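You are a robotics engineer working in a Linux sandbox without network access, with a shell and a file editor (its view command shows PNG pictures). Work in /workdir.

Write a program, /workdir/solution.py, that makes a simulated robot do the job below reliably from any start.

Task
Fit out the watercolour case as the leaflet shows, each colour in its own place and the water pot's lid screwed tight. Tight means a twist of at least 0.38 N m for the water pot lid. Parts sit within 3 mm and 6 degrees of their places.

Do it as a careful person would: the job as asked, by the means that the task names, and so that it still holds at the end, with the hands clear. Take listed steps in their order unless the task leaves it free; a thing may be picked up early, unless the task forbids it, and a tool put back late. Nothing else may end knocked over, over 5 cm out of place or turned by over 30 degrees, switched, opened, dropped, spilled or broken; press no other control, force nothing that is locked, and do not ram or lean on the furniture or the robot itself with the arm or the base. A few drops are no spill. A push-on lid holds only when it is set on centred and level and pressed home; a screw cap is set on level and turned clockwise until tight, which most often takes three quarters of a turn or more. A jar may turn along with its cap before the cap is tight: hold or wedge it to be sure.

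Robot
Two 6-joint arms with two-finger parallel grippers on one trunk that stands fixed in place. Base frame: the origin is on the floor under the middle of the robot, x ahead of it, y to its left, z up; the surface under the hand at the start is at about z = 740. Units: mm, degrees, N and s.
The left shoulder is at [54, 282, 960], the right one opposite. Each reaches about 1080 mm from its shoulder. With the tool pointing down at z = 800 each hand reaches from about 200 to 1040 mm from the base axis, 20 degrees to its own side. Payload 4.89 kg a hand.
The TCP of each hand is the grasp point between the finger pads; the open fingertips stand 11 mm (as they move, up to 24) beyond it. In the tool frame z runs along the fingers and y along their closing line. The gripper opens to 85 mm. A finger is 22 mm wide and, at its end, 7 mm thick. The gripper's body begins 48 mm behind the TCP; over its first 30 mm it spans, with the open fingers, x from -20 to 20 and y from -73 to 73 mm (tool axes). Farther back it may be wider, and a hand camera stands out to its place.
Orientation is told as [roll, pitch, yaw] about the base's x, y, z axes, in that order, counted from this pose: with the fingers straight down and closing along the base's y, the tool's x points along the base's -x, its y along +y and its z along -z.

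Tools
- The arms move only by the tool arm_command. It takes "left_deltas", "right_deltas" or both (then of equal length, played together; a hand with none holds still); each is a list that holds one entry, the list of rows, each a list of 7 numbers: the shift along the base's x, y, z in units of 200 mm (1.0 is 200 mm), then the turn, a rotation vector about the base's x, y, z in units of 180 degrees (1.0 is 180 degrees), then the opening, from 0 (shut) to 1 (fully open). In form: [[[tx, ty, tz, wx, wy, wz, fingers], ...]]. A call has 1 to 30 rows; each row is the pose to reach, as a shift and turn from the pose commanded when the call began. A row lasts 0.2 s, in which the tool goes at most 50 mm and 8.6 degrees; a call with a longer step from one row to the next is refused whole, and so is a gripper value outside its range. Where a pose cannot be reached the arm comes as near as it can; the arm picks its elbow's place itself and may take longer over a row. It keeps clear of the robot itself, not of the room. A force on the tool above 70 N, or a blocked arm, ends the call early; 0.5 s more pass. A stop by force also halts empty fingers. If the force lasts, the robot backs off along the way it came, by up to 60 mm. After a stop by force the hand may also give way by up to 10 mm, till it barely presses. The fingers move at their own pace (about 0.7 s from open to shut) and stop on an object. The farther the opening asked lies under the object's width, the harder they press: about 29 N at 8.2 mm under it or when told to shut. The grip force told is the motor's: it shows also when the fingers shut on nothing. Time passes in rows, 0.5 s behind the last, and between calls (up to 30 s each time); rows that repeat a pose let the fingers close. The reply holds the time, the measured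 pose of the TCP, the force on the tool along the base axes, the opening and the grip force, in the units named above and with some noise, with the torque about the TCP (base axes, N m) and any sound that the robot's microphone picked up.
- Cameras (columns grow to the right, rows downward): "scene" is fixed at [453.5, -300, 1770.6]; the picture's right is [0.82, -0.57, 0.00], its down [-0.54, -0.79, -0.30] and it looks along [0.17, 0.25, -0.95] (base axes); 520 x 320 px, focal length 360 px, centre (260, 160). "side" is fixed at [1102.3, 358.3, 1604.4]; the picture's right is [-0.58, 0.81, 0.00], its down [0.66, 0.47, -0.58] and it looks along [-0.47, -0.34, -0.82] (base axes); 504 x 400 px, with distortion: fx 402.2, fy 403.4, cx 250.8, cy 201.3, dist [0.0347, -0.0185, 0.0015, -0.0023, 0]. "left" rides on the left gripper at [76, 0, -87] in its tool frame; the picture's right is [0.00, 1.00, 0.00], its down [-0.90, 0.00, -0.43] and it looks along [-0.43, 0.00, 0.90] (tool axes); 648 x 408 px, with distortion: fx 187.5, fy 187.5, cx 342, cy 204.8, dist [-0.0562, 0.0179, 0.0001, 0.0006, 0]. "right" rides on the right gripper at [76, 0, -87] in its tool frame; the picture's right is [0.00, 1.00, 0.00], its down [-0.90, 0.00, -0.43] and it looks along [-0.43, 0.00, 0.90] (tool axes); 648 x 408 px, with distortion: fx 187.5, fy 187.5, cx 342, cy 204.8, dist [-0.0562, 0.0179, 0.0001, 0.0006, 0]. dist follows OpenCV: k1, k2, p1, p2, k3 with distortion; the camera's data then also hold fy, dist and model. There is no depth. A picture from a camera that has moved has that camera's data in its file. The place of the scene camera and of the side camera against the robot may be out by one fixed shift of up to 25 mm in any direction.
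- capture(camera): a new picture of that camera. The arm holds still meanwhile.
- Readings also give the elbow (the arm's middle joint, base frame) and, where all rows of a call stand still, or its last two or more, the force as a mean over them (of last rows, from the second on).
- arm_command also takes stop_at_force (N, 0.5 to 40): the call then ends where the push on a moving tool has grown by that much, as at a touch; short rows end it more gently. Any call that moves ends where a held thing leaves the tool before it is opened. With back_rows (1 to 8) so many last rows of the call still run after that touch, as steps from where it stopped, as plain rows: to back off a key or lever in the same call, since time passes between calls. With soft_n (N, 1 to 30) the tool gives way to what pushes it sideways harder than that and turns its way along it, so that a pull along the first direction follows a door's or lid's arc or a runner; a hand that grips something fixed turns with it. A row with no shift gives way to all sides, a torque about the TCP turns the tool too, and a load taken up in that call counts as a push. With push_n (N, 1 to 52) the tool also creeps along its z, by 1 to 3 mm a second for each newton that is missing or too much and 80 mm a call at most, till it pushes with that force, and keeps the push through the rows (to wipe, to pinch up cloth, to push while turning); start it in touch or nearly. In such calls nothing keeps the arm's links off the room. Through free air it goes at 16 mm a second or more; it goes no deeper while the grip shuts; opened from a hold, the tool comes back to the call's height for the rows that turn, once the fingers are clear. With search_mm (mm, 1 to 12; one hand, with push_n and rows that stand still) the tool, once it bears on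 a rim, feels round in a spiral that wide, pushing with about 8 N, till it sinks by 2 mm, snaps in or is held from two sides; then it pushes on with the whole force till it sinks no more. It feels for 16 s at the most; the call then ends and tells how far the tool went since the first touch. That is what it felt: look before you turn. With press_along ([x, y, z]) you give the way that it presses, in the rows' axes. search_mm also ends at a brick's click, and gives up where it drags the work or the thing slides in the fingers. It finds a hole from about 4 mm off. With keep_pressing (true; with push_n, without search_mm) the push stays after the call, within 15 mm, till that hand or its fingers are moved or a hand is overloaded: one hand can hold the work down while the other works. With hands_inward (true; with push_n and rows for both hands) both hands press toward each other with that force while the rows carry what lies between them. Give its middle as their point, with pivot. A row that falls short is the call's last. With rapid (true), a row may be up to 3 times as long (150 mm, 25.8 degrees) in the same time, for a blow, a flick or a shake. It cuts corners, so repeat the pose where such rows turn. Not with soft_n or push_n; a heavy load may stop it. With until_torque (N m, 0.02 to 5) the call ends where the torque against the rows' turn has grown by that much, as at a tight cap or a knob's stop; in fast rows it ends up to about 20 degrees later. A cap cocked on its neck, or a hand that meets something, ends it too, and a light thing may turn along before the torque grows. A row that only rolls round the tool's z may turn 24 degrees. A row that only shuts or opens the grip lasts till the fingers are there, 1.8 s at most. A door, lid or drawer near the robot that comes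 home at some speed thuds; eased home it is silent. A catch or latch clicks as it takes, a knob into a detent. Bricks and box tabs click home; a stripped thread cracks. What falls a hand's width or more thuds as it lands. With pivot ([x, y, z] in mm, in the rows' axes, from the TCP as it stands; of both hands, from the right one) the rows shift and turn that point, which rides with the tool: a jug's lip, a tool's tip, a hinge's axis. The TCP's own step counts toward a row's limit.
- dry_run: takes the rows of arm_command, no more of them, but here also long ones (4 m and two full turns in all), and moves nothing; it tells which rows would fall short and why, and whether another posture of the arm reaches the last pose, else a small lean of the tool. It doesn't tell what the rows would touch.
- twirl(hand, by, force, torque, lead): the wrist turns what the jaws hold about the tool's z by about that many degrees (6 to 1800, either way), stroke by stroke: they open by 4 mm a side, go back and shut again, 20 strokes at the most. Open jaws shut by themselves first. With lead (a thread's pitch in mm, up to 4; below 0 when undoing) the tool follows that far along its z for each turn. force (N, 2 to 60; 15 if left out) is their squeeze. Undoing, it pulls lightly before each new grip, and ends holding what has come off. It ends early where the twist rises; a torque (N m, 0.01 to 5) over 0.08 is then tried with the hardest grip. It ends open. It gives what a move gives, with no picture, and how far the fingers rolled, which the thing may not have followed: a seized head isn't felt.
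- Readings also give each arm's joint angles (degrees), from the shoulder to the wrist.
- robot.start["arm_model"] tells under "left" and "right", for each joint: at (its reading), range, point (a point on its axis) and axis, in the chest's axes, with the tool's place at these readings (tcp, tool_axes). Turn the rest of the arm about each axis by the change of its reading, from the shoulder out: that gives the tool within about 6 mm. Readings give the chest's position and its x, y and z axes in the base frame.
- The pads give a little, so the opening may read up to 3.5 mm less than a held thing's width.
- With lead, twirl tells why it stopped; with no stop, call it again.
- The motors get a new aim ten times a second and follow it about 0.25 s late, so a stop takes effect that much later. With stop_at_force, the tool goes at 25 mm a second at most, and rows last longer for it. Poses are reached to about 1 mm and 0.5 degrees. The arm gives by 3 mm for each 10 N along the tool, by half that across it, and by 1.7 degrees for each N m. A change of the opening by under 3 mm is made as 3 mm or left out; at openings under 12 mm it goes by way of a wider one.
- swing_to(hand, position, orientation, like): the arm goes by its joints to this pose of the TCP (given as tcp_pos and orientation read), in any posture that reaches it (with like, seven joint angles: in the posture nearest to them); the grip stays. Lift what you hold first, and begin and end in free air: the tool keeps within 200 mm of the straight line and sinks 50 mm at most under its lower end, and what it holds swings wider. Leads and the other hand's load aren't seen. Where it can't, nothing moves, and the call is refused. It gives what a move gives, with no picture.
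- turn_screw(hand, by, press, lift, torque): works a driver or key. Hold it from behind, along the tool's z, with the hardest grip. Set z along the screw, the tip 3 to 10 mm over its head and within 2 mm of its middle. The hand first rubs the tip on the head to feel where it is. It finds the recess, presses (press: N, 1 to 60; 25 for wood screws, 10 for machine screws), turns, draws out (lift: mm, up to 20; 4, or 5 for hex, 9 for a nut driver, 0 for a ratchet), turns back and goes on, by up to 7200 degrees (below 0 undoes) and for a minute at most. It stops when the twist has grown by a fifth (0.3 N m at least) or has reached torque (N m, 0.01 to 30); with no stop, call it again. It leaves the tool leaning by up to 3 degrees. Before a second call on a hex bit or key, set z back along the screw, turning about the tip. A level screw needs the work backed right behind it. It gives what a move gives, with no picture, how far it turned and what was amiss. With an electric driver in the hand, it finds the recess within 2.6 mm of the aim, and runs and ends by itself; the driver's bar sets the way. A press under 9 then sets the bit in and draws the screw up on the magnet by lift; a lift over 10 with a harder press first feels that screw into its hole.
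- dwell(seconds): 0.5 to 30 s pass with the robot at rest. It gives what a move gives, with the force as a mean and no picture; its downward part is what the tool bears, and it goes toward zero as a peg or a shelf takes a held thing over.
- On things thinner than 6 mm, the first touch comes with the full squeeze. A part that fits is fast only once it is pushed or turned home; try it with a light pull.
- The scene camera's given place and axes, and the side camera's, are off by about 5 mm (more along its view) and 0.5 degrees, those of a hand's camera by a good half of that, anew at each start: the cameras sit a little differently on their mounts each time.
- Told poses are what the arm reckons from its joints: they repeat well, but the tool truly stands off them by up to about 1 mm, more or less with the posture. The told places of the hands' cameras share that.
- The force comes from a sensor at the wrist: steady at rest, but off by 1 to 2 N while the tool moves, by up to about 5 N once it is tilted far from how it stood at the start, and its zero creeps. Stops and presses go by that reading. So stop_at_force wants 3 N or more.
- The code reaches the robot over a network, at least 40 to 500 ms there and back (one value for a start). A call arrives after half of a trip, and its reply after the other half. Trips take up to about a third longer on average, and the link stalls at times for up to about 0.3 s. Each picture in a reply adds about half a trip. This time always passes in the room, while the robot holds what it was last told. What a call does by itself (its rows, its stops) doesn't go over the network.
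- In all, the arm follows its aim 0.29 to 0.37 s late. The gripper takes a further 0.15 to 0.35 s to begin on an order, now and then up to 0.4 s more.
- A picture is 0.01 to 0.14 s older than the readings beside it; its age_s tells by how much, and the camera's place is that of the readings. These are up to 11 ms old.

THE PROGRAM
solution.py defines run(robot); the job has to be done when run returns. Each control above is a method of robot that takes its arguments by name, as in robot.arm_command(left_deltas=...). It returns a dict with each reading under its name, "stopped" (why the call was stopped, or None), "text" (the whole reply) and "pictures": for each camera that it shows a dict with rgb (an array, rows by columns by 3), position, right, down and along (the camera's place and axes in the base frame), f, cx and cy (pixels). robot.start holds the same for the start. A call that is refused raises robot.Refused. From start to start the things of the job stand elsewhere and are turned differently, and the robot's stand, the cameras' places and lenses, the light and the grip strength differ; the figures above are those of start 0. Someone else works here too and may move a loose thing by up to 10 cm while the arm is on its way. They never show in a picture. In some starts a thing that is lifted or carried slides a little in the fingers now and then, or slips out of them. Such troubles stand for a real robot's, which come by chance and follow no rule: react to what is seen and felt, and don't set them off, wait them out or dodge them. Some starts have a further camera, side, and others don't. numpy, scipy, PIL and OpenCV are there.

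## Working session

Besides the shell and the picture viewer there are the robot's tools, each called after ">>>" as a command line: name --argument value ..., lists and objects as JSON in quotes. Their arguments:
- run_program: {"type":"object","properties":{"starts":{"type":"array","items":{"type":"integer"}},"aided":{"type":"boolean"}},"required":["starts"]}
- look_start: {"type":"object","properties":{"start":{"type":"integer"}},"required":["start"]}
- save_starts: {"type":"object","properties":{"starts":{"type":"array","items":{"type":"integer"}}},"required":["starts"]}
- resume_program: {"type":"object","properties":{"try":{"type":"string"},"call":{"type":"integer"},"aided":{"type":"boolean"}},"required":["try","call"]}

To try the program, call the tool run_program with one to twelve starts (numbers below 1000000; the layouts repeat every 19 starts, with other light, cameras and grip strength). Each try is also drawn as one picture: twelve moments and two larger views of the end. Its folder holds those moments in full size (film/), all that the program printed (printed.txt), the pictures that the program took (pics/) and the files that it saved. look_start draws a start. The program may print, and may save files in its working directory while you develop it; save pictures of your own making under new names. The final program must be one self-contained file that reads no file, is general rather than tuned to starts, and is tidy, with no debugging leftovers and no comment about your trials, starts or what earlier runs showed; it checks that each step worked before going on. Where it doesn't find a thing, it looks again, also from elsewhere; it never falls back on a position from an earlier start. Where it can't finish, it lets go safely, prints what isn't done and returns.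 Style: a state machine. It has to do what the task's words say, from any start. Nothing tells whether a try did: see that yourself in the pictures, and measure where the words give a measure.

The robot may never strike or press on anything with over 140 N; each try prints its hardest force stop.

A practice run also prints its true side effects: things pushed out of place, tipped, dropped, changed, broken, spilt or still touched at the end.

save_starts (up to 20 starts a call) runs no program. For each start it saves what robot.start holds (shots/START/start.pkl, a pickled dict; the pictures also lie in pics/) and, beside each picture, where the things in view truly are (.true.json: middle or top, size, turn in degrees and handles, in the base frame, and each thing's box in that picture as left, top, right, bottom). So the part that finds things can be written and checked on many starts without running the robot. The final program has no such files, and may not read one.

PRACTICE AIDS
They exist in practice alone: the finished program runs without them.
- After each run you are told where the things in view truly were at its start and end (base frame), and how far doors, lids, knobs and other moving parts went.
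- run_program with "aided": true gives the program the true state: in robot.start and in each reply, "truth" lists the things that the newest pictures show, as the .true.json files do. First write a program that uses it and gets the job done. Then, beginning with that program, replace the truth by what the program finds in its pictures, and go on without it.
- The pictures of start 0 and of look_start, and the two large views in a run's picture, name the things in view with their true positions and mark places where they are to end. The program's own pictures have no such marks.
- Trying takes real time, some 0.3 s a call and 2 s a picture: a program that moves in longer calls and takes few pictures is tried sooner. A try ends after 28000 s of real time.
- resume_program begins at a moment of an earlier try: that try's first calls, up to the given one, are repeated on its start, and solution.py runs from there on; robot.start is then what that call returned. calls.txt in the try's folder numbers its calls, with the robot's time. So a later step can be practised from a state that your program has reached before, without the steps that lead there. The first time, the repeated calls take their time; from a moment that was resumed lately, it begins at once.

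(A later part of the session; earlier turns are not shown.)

```bash
cd /workdir && cat src/9_job.py
```

```text
# ---------------------------------------------------------------- the job

MOST_SETBACKS, MOST_TRIES, MOST_SEARCHES, MOST_PROBES = 40, 20, 4, 16
TIGHT = 0.55  # N m, well over the twist that is asked for

# Where the left camera goes to be calibrated on the case: x, y, z, heading, roll and pitch. The right one mirrors it.
STUDY_POSES = ((-50, 20, 200, 0, 0, 0), (-20, 60, 200, -100, 0, 0), (-20, -20, 200, 70, 0, 0),
               (-130, 40, 180, -20, 0, -25), (-40, 140, 200, 0, -25, 0))


class Job:
    """The state machine: each state is a method that gives the next state, or None at the end."""

    def __init__(self, robot):
        self.arms = self.left, self.right = Arm(robot, 'left'), Arm(robot, 'right')
        self.scene = self.part = self.plan = self.lid_plan = self.clamp = self.unsure_at = None
        self.holding = False
        self.setbacks = self.searches = self.inspections = 0

    def run(self):
        state = self.set_up
        while state:
            try:
                state = state()
            except (Setback, ValueError) as setback:
                print(f'Setback{f" with the {self.part.step.name}" if self.part else ""}: {setback}')
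                self.setbacks += 1
                if self.setbacks > MOST_SETBACKS + 3:
                    break
                state = self.recover if self.scene else self.set_up
        undone = [part.step.name for part in self.scene.parts if not part.seated] if self.scene else ['everything']
        print(f'Not done: {", ".join(undone)}.' if undone else 'The case is fitted out.')

    # ------------------------------------------------------------ moving about

    def move(self, arm, goal, extra=()):
        """Takes an arm to a goal, with what it holds and round all that is known."""
        carrying = self.holding and arm is self.plan.arm
        load = carry(inverse(self.plan.grip.pose), skin(self.part.kind.body, 12.0)) if carrying else ()
        obstacles = self.scene.obstacles(but=self.part if self.holding else None, extra=extra)
        arm.go(*route(arm, goal, self.scene.station[2, 3], obstacles, load))

    def park(self, arm):
        place = shift(480, 520 * arm.side, 1050) @ DOWN
        if distance(arm.aim, place) > 10:
            self.move(arm, place) if self.scene else arm.go(place)

    def travel(self, arm, goal):
        """Takes an arm to a goal once the other one is out of its way."""
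        self.park(self.right if arm is self.left else self.left)
        self.move(arm, goal)

    def tour(self, arm, points, height):
        """Pictures of points, which are given in the station's frame."""
        views = []
        arm.opening = FULL_OPENING
        for x, y in points:
            tool = vantage(arm, carry(self.scene.station, [x, y, 0]), height, self.scene.obstacles())
            if tool is not None:
                self.travel(arm, tool)
                views.append(arm.look())
        return views

    def sweep(self, arm, height=210, offset=0):
        """Pictures of an arm's half of the table."""
        rows = [(-110, y) for y in (60, 190, 320, 450)] + [(60, y) for y in (450, 320, 190, 60)]
        return self.tour(arm, [(x + offset / 2, arm.side * (y - offset)) for x, y in rows], height)

    def views_of(self, pose, reach, height):
        """Pictures from round a place."""
        x, y, _ = place_of(inverse(self.scene.station) @ pose)
        arm = min(self.arms, key=lambda a: np.linalg.norm(a.shoulder - place_of(pose)))
        return self.tour(arm, [(min(x + reach * i, 90), y + 1.2 * reach * j)
                               for i, j in ((-1, -1), (-1, 1), (1, 1), (1, -1))], height)

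    # ------------------------------------------------------------ finding things

    def find_case(self, arm):
        """The case's rough pose, from high over the table."""
        views = []
        for x, y in ((560, 150), (620, -40), (700, 60)):
            arm.go(shift(x, y * arm.side, 1150 + 0.5 * (x - 560)) @ DOWN @ shift(-CAMERA_AT))
            views.append(arm.look())
            guesses = spot(CASE, views, (350, 1050, -500, 500), MAT_HEIGHT, range(-180, 180, 4), 3)
            for guess in itertools.islice(guesses, 3):
                case, share = fit(CASE, guess, views, [20, 20, 6, 0.01, 0.01, 5], reaches=(5, 4, 3, 2, 2))
                if share > 0.4:
                    return put_at(case, [*case[:2, 3], MAT_HEIGHT])
        raise Setback('the case is not in sight')

    def study_case(self, arm, case):
        """Calibrates the arm's camera on the case and notes the mat's colour; gives the case and the pictures."""
        views, s = [], arm.side
        for x, y, z, heading, roll, pitch in STUDY_POSES:
            camera = shift(place_of(case) + [x, y * s, z]) @ turn([roll * s, pitch, 0]) @ spin(heading * s) @ DOWN
            arm.go(arm.drawn_in(camera @ shift(-CAMERA_AT)))
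            views.append(arm.look())
        case, arm.mount, share = calibrate(case, views)
        if share < 0.4:
            raise Setback('the case was not seen clearly')
        mat = carry(case, [[x, s * y, 0] for x in range(-160, 80, 12) for y in range(170, 410, 12)])
        arm.wood = np.median(np.vstack([sample(view.rgb, view.project(mat[view.sees(mat)])[0]) for view in views]), 0)
        for view in views:
            view.wood = arm.wood
        return case, views

    def set_up(self):
        """Finds the case, calibrates both cameras on it and surveys the table."""
        self.scene, views = None, []
        self.park(self.right)
        case = self.find_case(self.left)
        for arm in self.arms:
            if self.scene:
                self.park(self.left)
            case, pictures = self.study_case(arm, case)
            self.scene = Scene(midway(self.scene.case, case) if self.scene else case)
            views += pictures + self.sweep(arm)
        self.scene.survey(views)
        return self.choose

    def seek(self):
        """Looks round the place of a setback, or else over the whole table, each time from elsewhere."""
        if self.unsure_at is not None:
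            place, self.unsure_at = self.unsure_at, None
            views = self.views_of(place, 55, 190)
        else:
            self.searches += 1
            if self.searches == MOST_SEARCHES - 1:
                self.scene.reconsider()
            height, offset = ((190, 40), (160, -20), (220, 65))[self.searches % 3]
            views = [view for arm in self.arms for view in self.sweep(arm, height, offset)]
        self.scene.follow_case(self.scene.best_views(views, self.scene.case))
        self.scene.survey(views)
        return self.choose

    # ------------------------------------------------------------ taking a part

    def due_parts(self):
        """The leaflet's next part; but first what is in the way, and all pans that have yet to show their colour."""
        loose = [part for part in self.scene.parts if not part.seated]
        known = [part for part in loose if part.pose is not None]
        urgent = [part for part in known if part.in_the_way] \
            + [part for part in known if part.is_doubtful() and loose[0].kind is PAN]
        return urgent or loose[:1]

    def choose(self):
        """Picks the part to deal with next, or looks round first if something is missing."""
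        if self.setbacks >= MOST_SETBACKS:
            return self.finish
        if self.unsure_at is not None:
            return self.seek
        if all(part.seated for part in self.scene.parts):
            return self.inspect
        self.part = part = self.due_parts()[0]
        missing = any(other.pose is None for other in self.scene.parts)
        if self.searches < (MOST_SEARCHES if part.pose is None or part.is_miscast() else missing):
            return self.seek
        part.tries += 1
        return self.finish if part.pose is None or part.tries > MOST_TRIES else self.look

    def make_plan(self):
        """Plans the part's next move; gives the arm for it and the pose over the grip."""
        part, planner = self.part, Planner(self.scene, self.arms, self.part)
        to_seat = not (part.is_doubtful() or part.in_the_way)
        self.plan = to_seat and planner.direct(part.pose) or planner.detour(part.pose)
        if not self.plan:
            self.unsure_at = part.pose
            self.scene.make_room(part)
            if part.tries % 4 == 0:
                self.scene.refute(part)
            raise Setback('no way to take it')
        return self.plan.arm, part.pose @ self.plan.grip.pose @ shift(-HOVER * Z)

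    def look(self):
        """Measures the part from beside and from above the place of the grip."""
        part, scene = self.part, self.scene
        arm, hover = self.make_plan()
        arm.opening, views = self.plan.grip.opening, []
        for tool in side_views(arm, hover, scene.obstacles())[:1] + [hover]:
            self.travel(arm, tool)
            views.append(arm.look())
        sighting = scene.sight(part, part.pose, views)
        if sighting.share < LEAST_SHARE + 0.07:
            self.unsure_at = part.pose
            scene.refute(part)
            raise Setback('it is not where it was seen')
        part.take(sighting)
        scene.deal_colours()
        if scene.judge(part, views) or part not in self.due_parts():
            return self.choose
        if part.is_doubtful() and tilt_of(part.pose) < 8 and Planner(scene, self.arms, part).peeps(part.pose):
            return self.peep
        taker, start = self.make_plan()
        is_there = taker is arm and distance(start, hover) < 15 and angle_apart(start, hover) < 25
        return self.take if is_there else self.choose

    def peep(self):
        """Tells a pan of pale paint from one that lies upside down; the light may hide the cake from one side."""
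        pan, signs = self.part, []
        for arm, tool in Planner(self.scene, self.arms, pan).peeps(pan.pose):
            self.travel(arm, tool)
            view = arm.look()
            pose, share = fit(PAN.shape, pan.pose, [view], [1, 1, 0.01, 0.01, 0.01, 2], reaches=(6, 4, 3))
            if share > 0.2:
                signs.append(cake_sign(pose, view))
                if len(signs) > 1 or signs[0] > 1:
                    pan.cake_signs[0] = max(signs)
                if max(signs) > 1:
                    break
        if signs and not pan.shows_cake():
            pan.turn_over()
        self.scene.deal_colours()
        return self.choose

    def holds(self):
        """Whether the jaws stand at the width of the part."""
        arm, grip, kind = self.plan.arm, self.plan.grip, self.part.kind
        return -kind.give < arm.width - grip.width < 2.5

    def grasp(self, arm, grip):
        part, tool = self.part, self.part.pose @ grip.pose
        arm.opening = grip.opening
        self.move(arm, tool @ shift((10 - HOVER) * Z))
        if arm.feel(tool, 16, 2.5, 6) and np.linalg.norm(place_of(tool - arm.pose)) > 2:
            arm.withdraw(-35 * tool[:3, 2])
            trouble = 'the fingers met something'
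        else:
            arm.set_jaws(grip.width - part.kind.squeeze)
            if self.holds():
                return
            self.let_go(arm, grip.opening)
            trouble = 'the grip missed'
        part.misses.append(tool)
        self.unsure_at = part.pose
        raise Setback(trouble)

    def take(self):
        """Grips the part and lifts it; a round part is first centred by a grip across the one that counts."""
        part, (arm, grip, _, seats) = self.part, self.plan
        if seats and part.kind.is_round and tilt_of(part.pose) < 3:
            planner = Planner(self.scene, self.arms, part)
            crosswise = (grip._replace(pose=spin(yaw) @ grip.pose) for yaw in (90, -90, 75, -75, 60, -60))
            for across in itertools.islice((g for g in crosswise if planner.can_take(arm, g, part.pose)), 1):
                self.grasp(arm, across)
                self.let_go(arm, across.opening)
        self.grasp(arm, grip)
        self.holding = True
        arm.withdraw(40 * Z)
        return self.clamp_pot if seats and part.kind is SHUT_POT and not part.is_tight else self.bring

    def let_go(self, arm, opening):
        arm.set_jaws(opening)
        self.holding = False
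        arm.withdraw(HOVER * Z)

    # ------------------------------------------------------------ putting it down

    def bring(self):
        """Takes the part over its target; over a seat, looks where the case now stands."""
        part, scene, (arm, grip, target, seats) = self.part, self.scene, self.plan
        self.travel(arm, shift(25 * Z) @ target @ grip.pose)
        if not self.holds():
            raise Setback('it left the fingers')
        if not seats:
            return self.lay
        part.pose = arm.pose @ inverse(grip.pose)
        if not scene.follow_case([arm.look()]):
            self.unsure_at = scene.case
            raise Setback('the case is not where it was')
        self.plan = Plan(arm, grip, Planner(scene, self.arms, part).seat_for(arm, grip), True)
        if self.plan.target is None:
            raise Setback('its seat is out of reach')
        if np.linalg.norm(place_of(shift(25 * Z) @ self.plan.target @ grip.pose - arm.pose)) > 12:
            part.tries += 1
            return self.bring if part.tries <= MOST_TRIES else self.recover
        return self.set_lid_on if part.kind is LID else self.seat

    def lower(self, depth):
        """Lowers the part on its target till it touches; gives how far above the target it then is."""
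        arm, grip, target, _ = self.plan
        tool = target @ grip.pose
        arm.go(shift(18 * Z) @ tool)
        arm.feel(shift(-depth * Z) @ tool, 8 + depth, 1, 4)
        return arm.pose[2, 3] - tool[2, 3]

    def lay(self):
        """Lays the part down on the mat, to be taken anew."""
        part, (arm, grip, target, _) = self.part, self.plan
        self.lower(3)
        part.pose, part.in_the_way = lying_flat(part.kind, target, [self.scene.station[2, 3]]), False
        self.let_go(arm, grip.width + RELEASE_GAP)
        return self.choose

    def seat(self):
        """Lowers the part into its seat; if it catches on the rim, feels round for the way in."""
        part, (arm, grip, target, _) = self.part, self.plan
        height = self.lower(3)
        if height > part.kind.rim:
            arm.press([arm.aim] * 3, 8, search_mm=4)
            height = arm.pose[2, 3] - (target @ grip.pose)[2, 3]
        if height > part.kind.rim:
            arm.withdraw(30 * Z)
            self.unsure_at = target
            raise Setback('it does not go into its seat')
        part.pose = target
        self.let_go(arm, grip.width + RELEASE_GAP)
        return self.check

    def check(self):
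        """Makes sure that the part lies in its seat; a rail, which will bear the pans, is seen from all sides."""
        part, scene = self.part, self.scene
        part.seated = True
        if part.kind is RAIL or not scene.is_seated(part, [self.plan.arm.look()]):
            self.unsure_at = part.pose
            self.seek()
        if not part.seated:
            raise Setback('it does not lie in its seat')
        self.searches = 0
        return self.choose

    # ------------------------------------------------------------ the lid

    def set_lid_on(self):
        """Sets the lid on the pot; where it comes down on the rim, the tilting torque tells which way the neck is."""
        arm, grip, target, _ = self.plan
        tool = target @ grip.pose
        arm.go(shift(18 * Z) @ tool)
        idle, rim = arm.idle_torque(), -np.inf
        for _ in range(MOST_PROBES):
            arm.go(shift(5 * Z) @ tool)
            if not arm.feel(shift(-10 * Z) @ tool, 15, 1, 4):
                arm.withdraw(35 * Z)
                self.unsure_at = target
                raise Setback('the pot is not under it')
            rim = max(rim, arm.pose[2, 3])
            lever = np.cross(Z, arm.press([arm.aim] * 6, 12) - idle)
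            if arm.pose[2, 3] < max(tool[2, 3] - 4.2, rim - 3.8):
                return self.start_thread
            tool = shift(place_of(arm.pose - tool) * [1, 1, 0] + 0.7 * unit(lever)) @ tool
            arm.go(shift(4 * Z) @ arm.aim)
        return self.lift_pot

    def start_thread(self):
        """Turns the lid on while the pot stands in its ring, with the tool in line with the pot."""
        arm, grip, target, _ = self.plan
        tool = target @ grip.pose
        if distance(arm.pose, tool) > 1.8:
            arm.set_jaws(grip.opening)
            arm.go(put_at(tool, [*tool[:2, 3], arm.pose[2, 3]]))
            arm.set_jaws(grip.width - LID.squeeze)
        arm.press([arm.aim @ spin(yaw) for yaw in np.arange(7.5, 211, 7.5)], 10)
        return self.lift_pot

    def lift_pot(self):
        """Lifts the lid; that the pot hangs on it shows when the other hand takes hold."""
        arm, grip, _, _ = self.lid_plan = self.plan
        self.part.pose = arm.pose @ inverse(grip.pose)
        self.part = self.scene.join(self.part)
        self.plan = Plan(arm, grip._replace(pose=inverse(self.part.pose) @ arm.pose), None, False)
        arm.withdraw(60 * Z)
        return self.clamp_pot

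    def hand_blocks(self, arm):
        return moved(arm.aim, palm_blocks(FULL_OPENING) + HOUSING + moved(inverse(self.plan.grip.pose), SHUT_POT.body))

    def clamp_pot(self):
        """The left hand takes the pot that hangs from the right."""
        left, right, grip = self.left, self.right, self.plan.grip
        left.opening = 56
        clamp = plan_clamp(Planner(self.scene, self.arms, self.part), left, right, grip)
        if not clamp:
            raise Setback('no room for both hands')
        tool = clamp.pot @ grip.pose
        self.travel(right, spin_about(tool, np.mean(clamp.headings) - heading_of(tool)))
        if not self.holds():
            raise Setback('it left the fingers')
        self.move(left, clamp.holder @ shift(-100 * Z), self.hand_blocks(right))
        self.clamp = clamp
        if left.feel(clamp.holder, 30, 3, 6):
            raise Setback('the left fingers met something')
        left.set_jaws(0)
        if left.width < 25:
            self.unsure_at = self.scene.seat(self.part)
            self.part, self.plan = self.scene.split(self.part), self.lid_plan
            raise Setback('the pot does not hang on it')
        return self.tighten

    def tighten(self):
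        """Turns the lid stroke by stroke till the twist is well over what counts as tight."""
        arm, (first, last) = self.right, self.clamp.headings
        place = place_of(arm.aim) + 2.5 * Z
        for stroke in range(16):
            begin, end = (shift(place - min(1.5, 0.25 * stroke) * Z) @ spin(yaw) @ DOWN for yaw in (first, last))
            arm.set_jaws(50)
            arm.go(begin)
            arm.set_jaws(0)
            if not self.holds():
                raise Setback('the lid is not between the fingers')
            slack = arm.torque[2]
            if arm.play(arm.line(begin, end, 45, 5) + [end], until_torque=0.15):
                while abs(arm.torque[2] - slack) < TIGHT and wrap(heading_of(arm.aim) - last) > 0:
                    arm.play([arm.aim @ spin(2)] * 2)
                if abs(arm.torque[2] - slack) >= TIGHT:
                    self.part.is_tight = True
                    return self.hand_back
        raise Setback('the lid does not get tight')

    def unclamp(self):
        self.left.set_jaws(56)
        self.left.withdraw(-100 * self.left.aim[:3, 2])
        self.clamp = None
        self.move(self.left, shift(480, 520, 1050) @ DOWN, self.hand_blocks(self.right))

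    def hand_back(self):
        """The right hand takes the shut pot over, to put it back into its ring."""
        arm, clamp = self.right, self.clamp
        arm.set_jaws(50)
        arm.go(put_at(spin(np.mean(clamp.headings)) @ DOWN, place_of(arm.aim)))
        arm.set_jaws(0)
        grip = self.plan.grip._replace(pose=inverse(clamp.pot) @ arm.pose)
        self.plan = Plan(arm, grip, Planner(self.scene, self.arms, self.part).seat_for(arm, grip), True)
        self.unclamp()
        if self.plan.target is None:
            raise Setback('no way back to the ring')
        return self.bring

    # ------------------------------------------------------------ setbacks and the end

    def recover(self):
        """Lays down what is still held, or notes where it was lost; then looks round there."""
        if self.clamp:
            self.right.set_jaws(0)
            if not self.holds():
                self.left.feel(shift(-100 * Z) @ self.left.aim, 50, 2, 4)
            self.unclamp()
        if self.holding:
            part, (arm, grip, _, _) = self.part, self.plan
            arm.play([arm.aim])
            part.pose = arm.pose @ inverse(grip.pose)
            if self.holds():
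                planner = Planner(self.scene, self.arms, part)
                rests = itertools.chain.from_iterable(planner.rests(arm, grip, roll) for roll in (0, 90, -90, 180))
                self.plan = Plan(arm, grip, next(rests, [None])[0], False)
                if self.plan.target is not None and self.setbacks <= MOST_SETBACKS + 1:
                    return self.bring
                arm.feel(shift(-200 * Z) @ arm.aim, 200, 3, 4)
            self.unsure_at, part.pose = part.pose, None
            self.let_go(arm, grip.opening)
        return self.choose

    def inspect(self):
        """Looks the whole case over once more."""
        self.part, self.unsure_at, self.inspections = None, self.scene.case, self.inspections + 1
        self.seek()
        return self.finish if all(part.seated for part in self.scene.parts) or self.inspections > 3 else self.choose

    def finish(self):
        """Takes both hands clear."""
        for arm in self.arms:
            self.park(arm)
        return None


def run(robot):
    Job(robot).run()
```

```bash
cd /workdir && cat src/6_scene.py src/7_arm.py
```

```text
# ---------------------------------------------------------------- what is where



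class Part:
    """A part as last seen. A pan's step follows from its colour, so it may change."""

    def __init__(self, step):
        self.step, self.kind = step, step.kind
        self.pose, self.share, self.tries = None, 0.0, 0
        self.seated = self.is_tight = self.in_the_way = False
        self.paint, self.cake_signs, self.pieces, self.misses = None, [None, None], [], []

    def blocks(self):
        return [] if self.pose is None else moved(self.pose, self.kind.body)

    def shape(self):
        return PAINTED_PAN if self.kind is PAN and self.colour() > 0 else self.kind.shape

    def colour(self):
        return list(PAINTS).index(self.step.name.split()[0])

    def is_pale(self):
        return self.kind is PAN and not is_coloured(self.paint)

    def shows_cake(self):
        """Whether a close look found a cake of paint on this pan's top."""
        top, bottom = self.cake_signs
        return top is not None and (top > 1 or bottom is not None and top >= bottom)

    def is_doubtful(self):
        """Whether this is a pan that has yet to show its paint from above."""
        return self.kind is PAN and (self.paint is None or self.is_pale() and not self.shows_cake())

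    def is_ready(self):
        """Whether nothing is left to do with this part but to seat it."""
        return not (self.is_doubtful() or self.kind is LID or self.kind is SHUT_POT and not self.is_tight)

    def is_miscast(self):
        """Whether this is a pan that was dealt a colour which suits it badly."""
        return self.kind is PAN and not self.is_doubtful() and self.paint[self.colour()] > self.paint.min() + 1

    def colour_costs(self):
        """How badly this pan, as it was seen, would fill the place of each colour."""
        if self.pose is None:
            return np.ones(len(PAINTS))
        costs = np.minimum(BLANK_COSTS if self.paint is None else self.paint, 1.5 if self.is_doubtful() else 3)
        return costs - 5 * self.share - 0.05 * np.eye(len(PAINTS))[self.colour()]

    def looks_right(self, pose, views):
        """Whether the views show this part's colour at a pose."""
        if self.kind is not PAN:
            return hue_fits(self.kind, pose, views)
        costs = paint_costs(pose, views)
        return costs is not None and costs[self.colour()] < costs.min() + 0.6

    def take(self, sighting):
        if self.pose is not None and self.pose[:3, 2] @ sighting.pose[:3, 2] < 0:
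            self.turn_over()
        paint = sighting.paint if tilt_of(sighting.pose) < 45 else None
        self.paint = paint if paint is None or self.paint is None else (self.paint + 2 * paint) / 3
        self.pose, self.share = sighting.pose, sighting.share

    def turn_over(self):
        self.pose, self.paint, self.cake_signs = self.pose @ turn(180 * Y), None, self.cake_signs[::-1]


class Scene:
    """The work station, the case and the parts."""

    def __init__(self, case):
        self.station = self.case = case
        self.parts = [Part(step) for step in LEAFLET]
        self.refuted = []

    def is_in_case(self, pose):
        return not Obstacles(moved(self.case, [CASE_OUTLINE])).clear(place_of(pose), 1)

    def levels_at(self, kind, pose):
        """The heights of what a part may lie on there."""
        beyond = (np.abs(place_of(inverse(self.station @ MAT[0]) @ pose)) - MAT[1])[:2].max()
        if self.is_in_case(pose):
            levels = [FLOOR, FLOOR + (6 if kind is BRUSH else 3)]
        else:
            levels = [0] * int(beyond < kind.size.max() / 2) + [-MAT_THICKNESS] * int(beyond > -15) \
                + [REST_HEIGHT] * (kind is BRUSH)
        return self.station[2, 3] + np.array(levels)

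    def best_views(self, views, pose, count=4):
        """The nearest views that show a place and its surroundings."""
        around = place_of(pose) + 18 * np.array([X, -X, Y, -Y])
        pots = [b for part in self.of_kind(POT) + self.of_kind(SHUT_POT) for b in part.blocks()]
        screens = moved(self.station, LEAFLET_STAND + [TUB]) + [b for b in pots if distance(b[0], pose) > 22]
        showing = (v for v in views if v.sees(around).all() and not hidden(v.eye, place_of(pose)[None], screens)[0])
        return sorted(showing, key=lambda v: np.linalg.norm(v.eye - place_of(pose)))[:count]

    def of_kind(self, kind):
        return [part for part in self.parts if part.kind is kind]

    def part_blocks(self, but=None):
        return [b for part in self.parts if part is not but for b in part.blocks()]

    def standing(self, but=None):
        """Everything that stands on the table or the mat."""
        return moved(self.station, FURNITURE) + moved(self.case, CASE.blocks + [CASE_FLOOR]) + self.part_blocks(but)

    def obstacles(self, but=None, extra=()):
        return Obstacles(moved(shift(-Z) @ self.station, [TABLE, MAT]) + self.standing(but) + list(extra))

    def screens(self, part, point):
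        """What may hide the edges of a part near this point."""
        blocks = moved(self.station, [MAT] + LEAFLET_STAND) + moved(self.case, CASE.blocks) \
            + [b for other in self.parts if other is not part and other.kind is not RAIL for b in other.blocks()]
        return [b for b in blocks if Obstacles([b]).clear(point, 2) and not Obstacles([b]).clear(point, 90)]

    def seat(self, part):
        return self.case @ part.step.seat

    def nearest_seat(self, part):
        seats = (self.seat(part) @ spin(yaw) for yaw in part.kind.turns)
        return min(seats, key=lambda seat: angle_apart(seat, part.pose))

    def misfit(self, part, pose):
        """How far a pose is from the part's seat; from 1 on, the part would lie on or beside the seat's rim."""
        seat = self.nearest_seat(part)
        if part.kind.is_round:
            angle = tilt_of(pose)
        elif part.kind is BRUSH:
            angle = angle_between(pose[:3, 0], seat[:3, 0])
        else:
            angle = angle_apart(seat, pose)
        rise = pose[2, 3] - seat[2, 3]
        return max(distance(pose, seat) / 3, rise / 2.5, min(rise, angle / 7), angle / 18)

    def is_seated(self, part, views):
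        """Whether the views show the part in its seat, and no pose out of it explains them clearly better."""
        if not part.is_ready() or self.misfit(part, part.pose) > 2:
            return False
        seat = self.nearest_seat(part)
        shape, blocks = part.shape(), self.screens(part, place_of(seat))
        pose, share = fit(shape, seat, views, [1, 1, 0.1, 0.1, 0.1, 2], blocks, reaches=(4, 3, 2))
        if share < LEAST_SHARE or not part.looks_right(pose, views):
            return False
        starts = [part.pose] + [shift(3.5 * way) @ seat for way in (X, -X, Y, -Y, Z)] if len(views) > 1 else []
        rivals = [fit(shape, start, views, [3, 3, 3, 6, 6, 5], blocks) for start in starts]
        return self.misfit(part, best_of(rivals + [(pose, 1.25 * share)])[0]) < 1

    def bears_pans(self, part):
        return part.kind is RAIL and part.seated and any(
            pan.seated and pan.step.seat[0, 3] == part.step.seat[0, 3] for pan in self.of_kind(PAN))

    def judge(self, part, views):
        """Notes whether a part is seated, and tells it."""
        part.seated = self.is_seated(part, views)
        if part.seated:
            part.pose = self.nearest_seat(part)
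        return part.seated

    def join(self, lid):
        """Makes one part of the lid and the pot in its ring; gives it."""
        index, shut = self.parts.index(lid), Part(SHUT_POT_STEP)
        shut.pieces, self.parts[index - 1:index + 1] = self.parts[index - 1:index + 1], [shut]
        shut.pose = put_at(lid.pose, [*lid.pose[:2, 3], self.seat(shut)[2, 3]])
        return shut

    def split(self, shut):
        """Undoes a joining; gives the lid."""
        index = self.parts.index(shut)
        self.parts[index:index + 1] = shut.pieces
        return shut.pieces[1]

    def refute(self, part):
        """Gives a part's pose up, and distrusts such a sighting from now on."""
        self.refuted.append((part.kind, part.pose))
        part.pose = None

    def reconsider(self):
        """Forgets what was refuted, and takes a shut pot that is lost to have come apart."""
        self.refuted.clear()
        for shut in self.of_kind(SHUT_POT):
            if shut.pose is None:
                self.split(shut)
                for piece in shut.pieces:
                    piece.pose, piece.seated = None, False

    def make_room(self, part):
        """Marks one of the loose parts round a part to be laid aside; another one with each try."""
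        near = [other for other in self.parts if other is not part and other.pose is not None and not other.seated
                and not Obstacles(other.blocks()).clear(place_of(part.pose), 55)]
        if near and not part.in_the_way:
            near[part.tries % len(near)].in_the_way = True
        part.in_the_way = False

    def follow_case(self, views):
        """Updates the case's pose, and that of all that lies in it; tells whether it was seen."""
        if not views:
            return False
        blocks = self.part_blocks()
        case, share = fit(CASE, self.case, views, [3, 3, 0.01, 0.01, 0.01, 0.3 * len(views)], blocks)
        if share < 0.4:
            x, y, z = place_of(self.case)
            yaws = yaw_of(self.case) + np.arange(-40, 41, 2)
            for guess in itertools.islice(spot(CASE, views, (x - 300, x + 300, y - 350, y + 350), z, yaws, 3), 3):
                near = moved(guess @ inverse(self.case), blocks)
                other = fit(CASE, guess, views, [5, 5, 0.01, 0.01, 0.01, 3], near, reaches=(8, 5, 3, 2, 2))
                case, share = best_of([(case, share), other])
        if share < LEAST_SHARE:
            return False
        for part in self.parts:
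            if part.seated:
                part.pose = case @ inverse(self.case) @ part.pose
        self.case = case
        return True

    def sight(self, part, guess, views):
        return locate(part.kind, guess, views, self.levels_at(part.kind, guess), self.screens(part, place_of(guess)))

    def is_taken(self, pose, others):
        """Whether something else is known to be at this place; a pan may lie in a rail, though."""
        blocks = moved(self.station, LEAFLET_STAND + [TUB]) + moved(self.case, CASE_WALLS) \
            + [b for part in self.parts + others if not (part.kind is RAIL and part.seated) for b in part.blocks()]
        x, y, _ = carry(inverse(self.station), place_of(pose))
        on_table = -204 < x < (200 if abs(y) > 160 else 110) and abs(y) < 540
        return not (on_table and Obstacles(blocks).clear(place_of(pose), 5))

    def guesses(self, kind, views, in_case):
        """Yields poses at which a part of this kind may lie in or beside the case, the likeliest first."""
        ground = corners(*(moved(self.case, [CASE_OUTLINE]) if in_case else moved(self.station, [TABLE]))[0])
        area = np.ravel([(axis.min() - 20, axis.max() + 20) for axis in ground.T[:2]])
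        yaws = [0] if kind.is_round else np.arange(0, 180, 4 if kind.size[0] > 100 else 12)
        z = self.station[2, 3] + kind.size[2] / 2 + (8 if kind is BRUSH or in_case else -3)
        spots = spot(kind.shape, views, area, z, yaws, 1.5 if kind is PAN else 2, kind.hues)
        return (pose for pose in itertools.islice(spots, 400) if self.is_in_case(pose) == in_case)

    def discover(self, step, views, wanted):
        """Parts of this step's kind at places where nothing is known to be, the clearest first."""
        kind, sure, faint = step.kind, [], []
        for in_case, patience in ((False, 25), (True, 8)):
            for guess in self.guesses(kind, views, in_case):
                near = [] if self.is_taken(guess, sure) else self.best_views(views, guess)
                if len(near) > 1 and (kind is PAN or hue_fits(kind, guess, near)):
                    part = Part(step)
                    part.take(self.sight(part, guess, near))
                    part.share -= 0.12 * in_case + 0.15 * sum(other is kind and distance(pose, part.pose) < 12
                                                              for other, pose in self.refuted)
                    patience -= part.share < LEAST_SHARE
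                    (sure if part.share > SURE_SHARE and not self.is_taken(part.pose, sure) else faint).append(part)
                if len(sure) >= wanted:
                    return sure
                if patience < 0:
                    break
        for part in sorted(faint, key=lambda part: -part.share):
            if part.share > LEAST_SHARE and not self.is_taken(part.pose, sure):
                sure.append(part)
        return sure

    def survey(self, views):
        """Checks the parts that the views show from near by, and seeks all that are missing."""
        for part in self.parts:
            near = [] if part.pose is None or self.bears_pans(part) else self.best_views(views, part.pose)
            if len(near) > 1 and np.linalg.norm(near[1].eye - place_of(part.pose)) < 280:
                if not self.judge(part, near):
                    part.take(self.sight(part, part.pose, near))
                    if part.share < LEAST_SHARE:
                        part.pose = None
            if part.pose is None:
                part.paint, part.cake_signs = None, [None, None]
        for kind in (RAIL, BRUSH, SHUT_POT, POT, LID, DISH, SPONGE):
            missing = [part for part in self.of_kind(kind) if part.pose is None]
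            for part, found in zip(missing, self.discover(missing[0].step, views, len(missing)) if missing else ()):
                part.pose, part.share = found.pose, found.share
        unclear = [pan for pan in self.of_kind(PAN) if not pan.seated
                   and (pan.is_doubtful() or pan.is_miscast() or pan.share < SURE_SHARE)]
        self.deal_colours(self.discover(unclear[0].step, views, np.inf) if unclear else [])

    def deal_colours(self, newcomers=()):
        """Gives each free place the pan that suits it best, all things considered; a pan seen before is favoured."""
        places = [i for i, part in enumerate(self.parts) if part.kind is PAN and not part.seated]
        pans = [self.parts[i] for i in places]
        steps, colours = [pan.step for pan in pans], [pan.colour() for pan in pans]
        costs = [pan.colour_costs() - 0.7 * (pan.pose is not None) for pan in pans] \
            + [pan.colour_costs() for pan in newcomers]
        pans += newcomers
        for row, column in zip(*linear_sum_assignment(np.reshape(costs, (-1, len(PAINTS)))[:, colours])):
            pans[row].step, self.parts[places[column]] = steps[column], pans[row]


# ---------------------------------------------------------------- the arms

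class Setback(Exception):
    """Something went otherwise than planned."""


class Arm:
    """One arm: its readings, its commanded pose (aim), its reach and its camera."""

    def __init__(self, robot, name):
        start = robot.start
        self.robot, self.name, self.side = robot, name, 1 if name == 'left' else -1
        self.shoulder = np.add(start['arm_model'][name]['point'][0], start['chest position'])
        self.mount, self.wood = np.eye(4), np.ones(3)
        self.read(start)
        self.aim, self.opening = self.pose, FULL_OPENING

    def read(self, reply):
        roll, pitch, yaw = reply[f'{self.name}_orientation']
        self.pose = shift(reply[f'{self.name}_tcp_pos']) @ spin(yaw) @ turn(pitch * Y) @ turn(roll * X) @ DOWN
        self.width, self.squeeze = reply[f'{self.name}_width'], reply[f'{self.name}_grasp_force']
        self.torque = np.array(reply[f'{self.name}_wrist_torque'])

    def wrist(self, position, axis):
        """For a TCP and tool axis: the wrist's joints, its middle link's direction and the arm's stretch."""
        joint = position - 242 * axis
        x, y, _ = joint - self.shoulder
        azimuth = np.arctan2(y, x) + self.side * np.arcsin(134 / max(np.hypot(x, y), 134))
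        across = np.array([-np.sin(azimuth), np.cos(azimuth), 0])
        link = unit(np.cross(axis, across))
        way = joint - 100 * link - self.shoulder
        joints = joint - np.array([0 * link, 100 * link, 100 * link - 127 * self.side * across])
        return joints, link, np.linalg.norm(way - (way @ across) * across)

    def roll(self, tool):
        """The last joint's angle at this pose."""
        _, link, _ = self.wrist(place_of(tool), tool[:3, 2])
        return np.degrees(np.arctan2(-link @ tool[:3, 1], -link @ tool[:3, 0]))

    def posed(self, position, axis, roll):
        _, link, _ = self.wrist(position, axis)
        tool = shift(position)
        tool[:3, :3] = np.c_[-link, np.cross(link, axis), axis]
        return tool @ spin(-roll)

    def reaches(self, tool, slack=0):
        return self.wrist(place_of(tool), tool[:3, 2])[2] < 809 + slack and abs(self.roll(tool)) < 168 + slack

    def room(self, tool, obstacles, limit, load=()):
        """How far the hand, the wrist and a load stay from the obstacles at this pose, up to a limit."""
        points = np.vstack([hand_points(round(self.opening)), np.reshape(load, (-1, 3))])
        joints = self.wrist(place_of(tool), tool[:3, 2])[0]
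        return min(obstacles.gap(carry(tool, points), limit), obstacles.gap(joints, limit + 60) - 60)

    def drawn_in(self, tool):
        """The pose, moved toward the shoulder as far as the arm's length demands."""
        joints, _, stretch = self.wrist(place_of(tool), tool[:3, 2])
        return shift(unit((self.shoulder - joints[0]) * [1, 1, 0]) * 1.1 * max(0, stretch - 806)) @ tool

    def line(self, start, goal, step, arc=8):
        """Poses along a straight line, in steps that a row can take and with the roll kept in range."""
        ends = np.array([[*place_of(pose), *pose[:3, 2], self.roll(pose)] for pose in (start, goal)])
        count = max(1, int(np.ceil(np.linalg.norm(ends[1, :3] - ends[0, :3]) / step)))
        while True:
            poses = [self.posed(p[:3], unit(p[3:6]), p[6]) for p in np.linspace(*ends, count + 1)]
            widest = max(angle_apart(a, b) for a, b in zip(poses, poses[1:]))
            if widest < arc + 0.2:
                return poses[1:]
            count = int(count * widest / arc) + 1

    def play(self, poses, **options):
        """Runs through poses in as few calls as may be; tells whether a stop that was asked for ended it."""
        while poses:
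            batch = list(itertools.takewhile(lambda pose: angle_apart(self.aim, pose) < 150, poses[:30]))
            rows = [[*place_of(pose - self.aim) / 200, *turn_of(pose @ inverse(self.aim)) / 180,
                     self.opening / FULL_OPENING] for pose in batch]
            try:
                reply = self.robot.arm_command(**{f'{self.name}_deltas': [np.array(rows).tolist()]}, **options)
            except self.robot.Refused as refusal:
                raise Setback(f'a move was refused: {refusal}') from refusal
            self.read(reply)
            poses, self.aim = poses[len(batch):], batch[-1]
            if reply['stopped']:
                self.aim = self.pose
                if 'asked' in reply['stopped'] or 'search_mm' in options and 'sank' in reply['stopped']:
                    return True
                raise Setback(reply['stopped'])
        return False

    def go(self, *goals):
        """Moves through free air, pausing at each corner."""
        legs = zip((self.aim,) + goals, goals)
        self.play([pose for start, goal in legs for pose in self.line(start, goal, 45) + [goal]])
        error = place_of(self.pose - self.aim)
        if np.linalg.norm(error) > 5 or angle_apart(self.pose, self.aim) > 4:
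            self.aim = self.pose
            raise Setback(f'the {self.name} arm fell short')
        self.aim = shift(0.3 * error) @ self.aim

    def withdraw(self, way):
        """Leaves what it has touched, gently at first."""
        near = shift(9 * unit(way)) @ self.aim
        self.play(self.line(self.aim, near, 3) + self.line(near, self.drawn_in(shift(way) @ self.aim), 15))
        self.aim = self.pose

    def feel(self, goal, creep, step, force):
        """Moves toward a goal, in short steps over the last stretch; tells whether something was touched."""
        way = place_of(goal - self.aim)
        near = shift(-unit(way) * min(creep, 0.9 * np.linalg.norm(way))) @ goal
        return self.play(self.line(self.aim, near, 4.5) + self.line(near, goal, step), stop_at_force=force)

    def press(self, poses, force, **options):
        """Runs through poses while pushing along the tool, then takes the push off; gives the torque under it."""
        ended = self.play(poses, push_n=force, **options)
        torque = self.torque
        if not ended:
            self.aim = self.pose @ shift(0.3 * force * Z)
            self.play([self.pose])
        return torque

    def idle_torque(self):
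        """The mean of a few readings at rest."""
        readings = []
        for _ in range(4):
            self.play([self.aim])
            readings.append(self.torque)
        return np.mean(readings, 0)

    def set_jaws(self, opening):
        self.opening = float(np.clip(opening, 0, FULL_OPENING))
        self.play([self.aim] * 2)

    def look(self):
        """A picture, with the camera placed by the tool's reading so that seeing and gripping agree."""
        picture = self.robot.capture(camera=self.name)['pictures'][self.name]
        picture = dict(picture, position=carry(self.pose, CAMERA_AT))
        hand = moved(self.pose, finger_blocks(self.width) + palm_blocks(self.width))
        return View(picture, self.mount, hand, self.wood)
```

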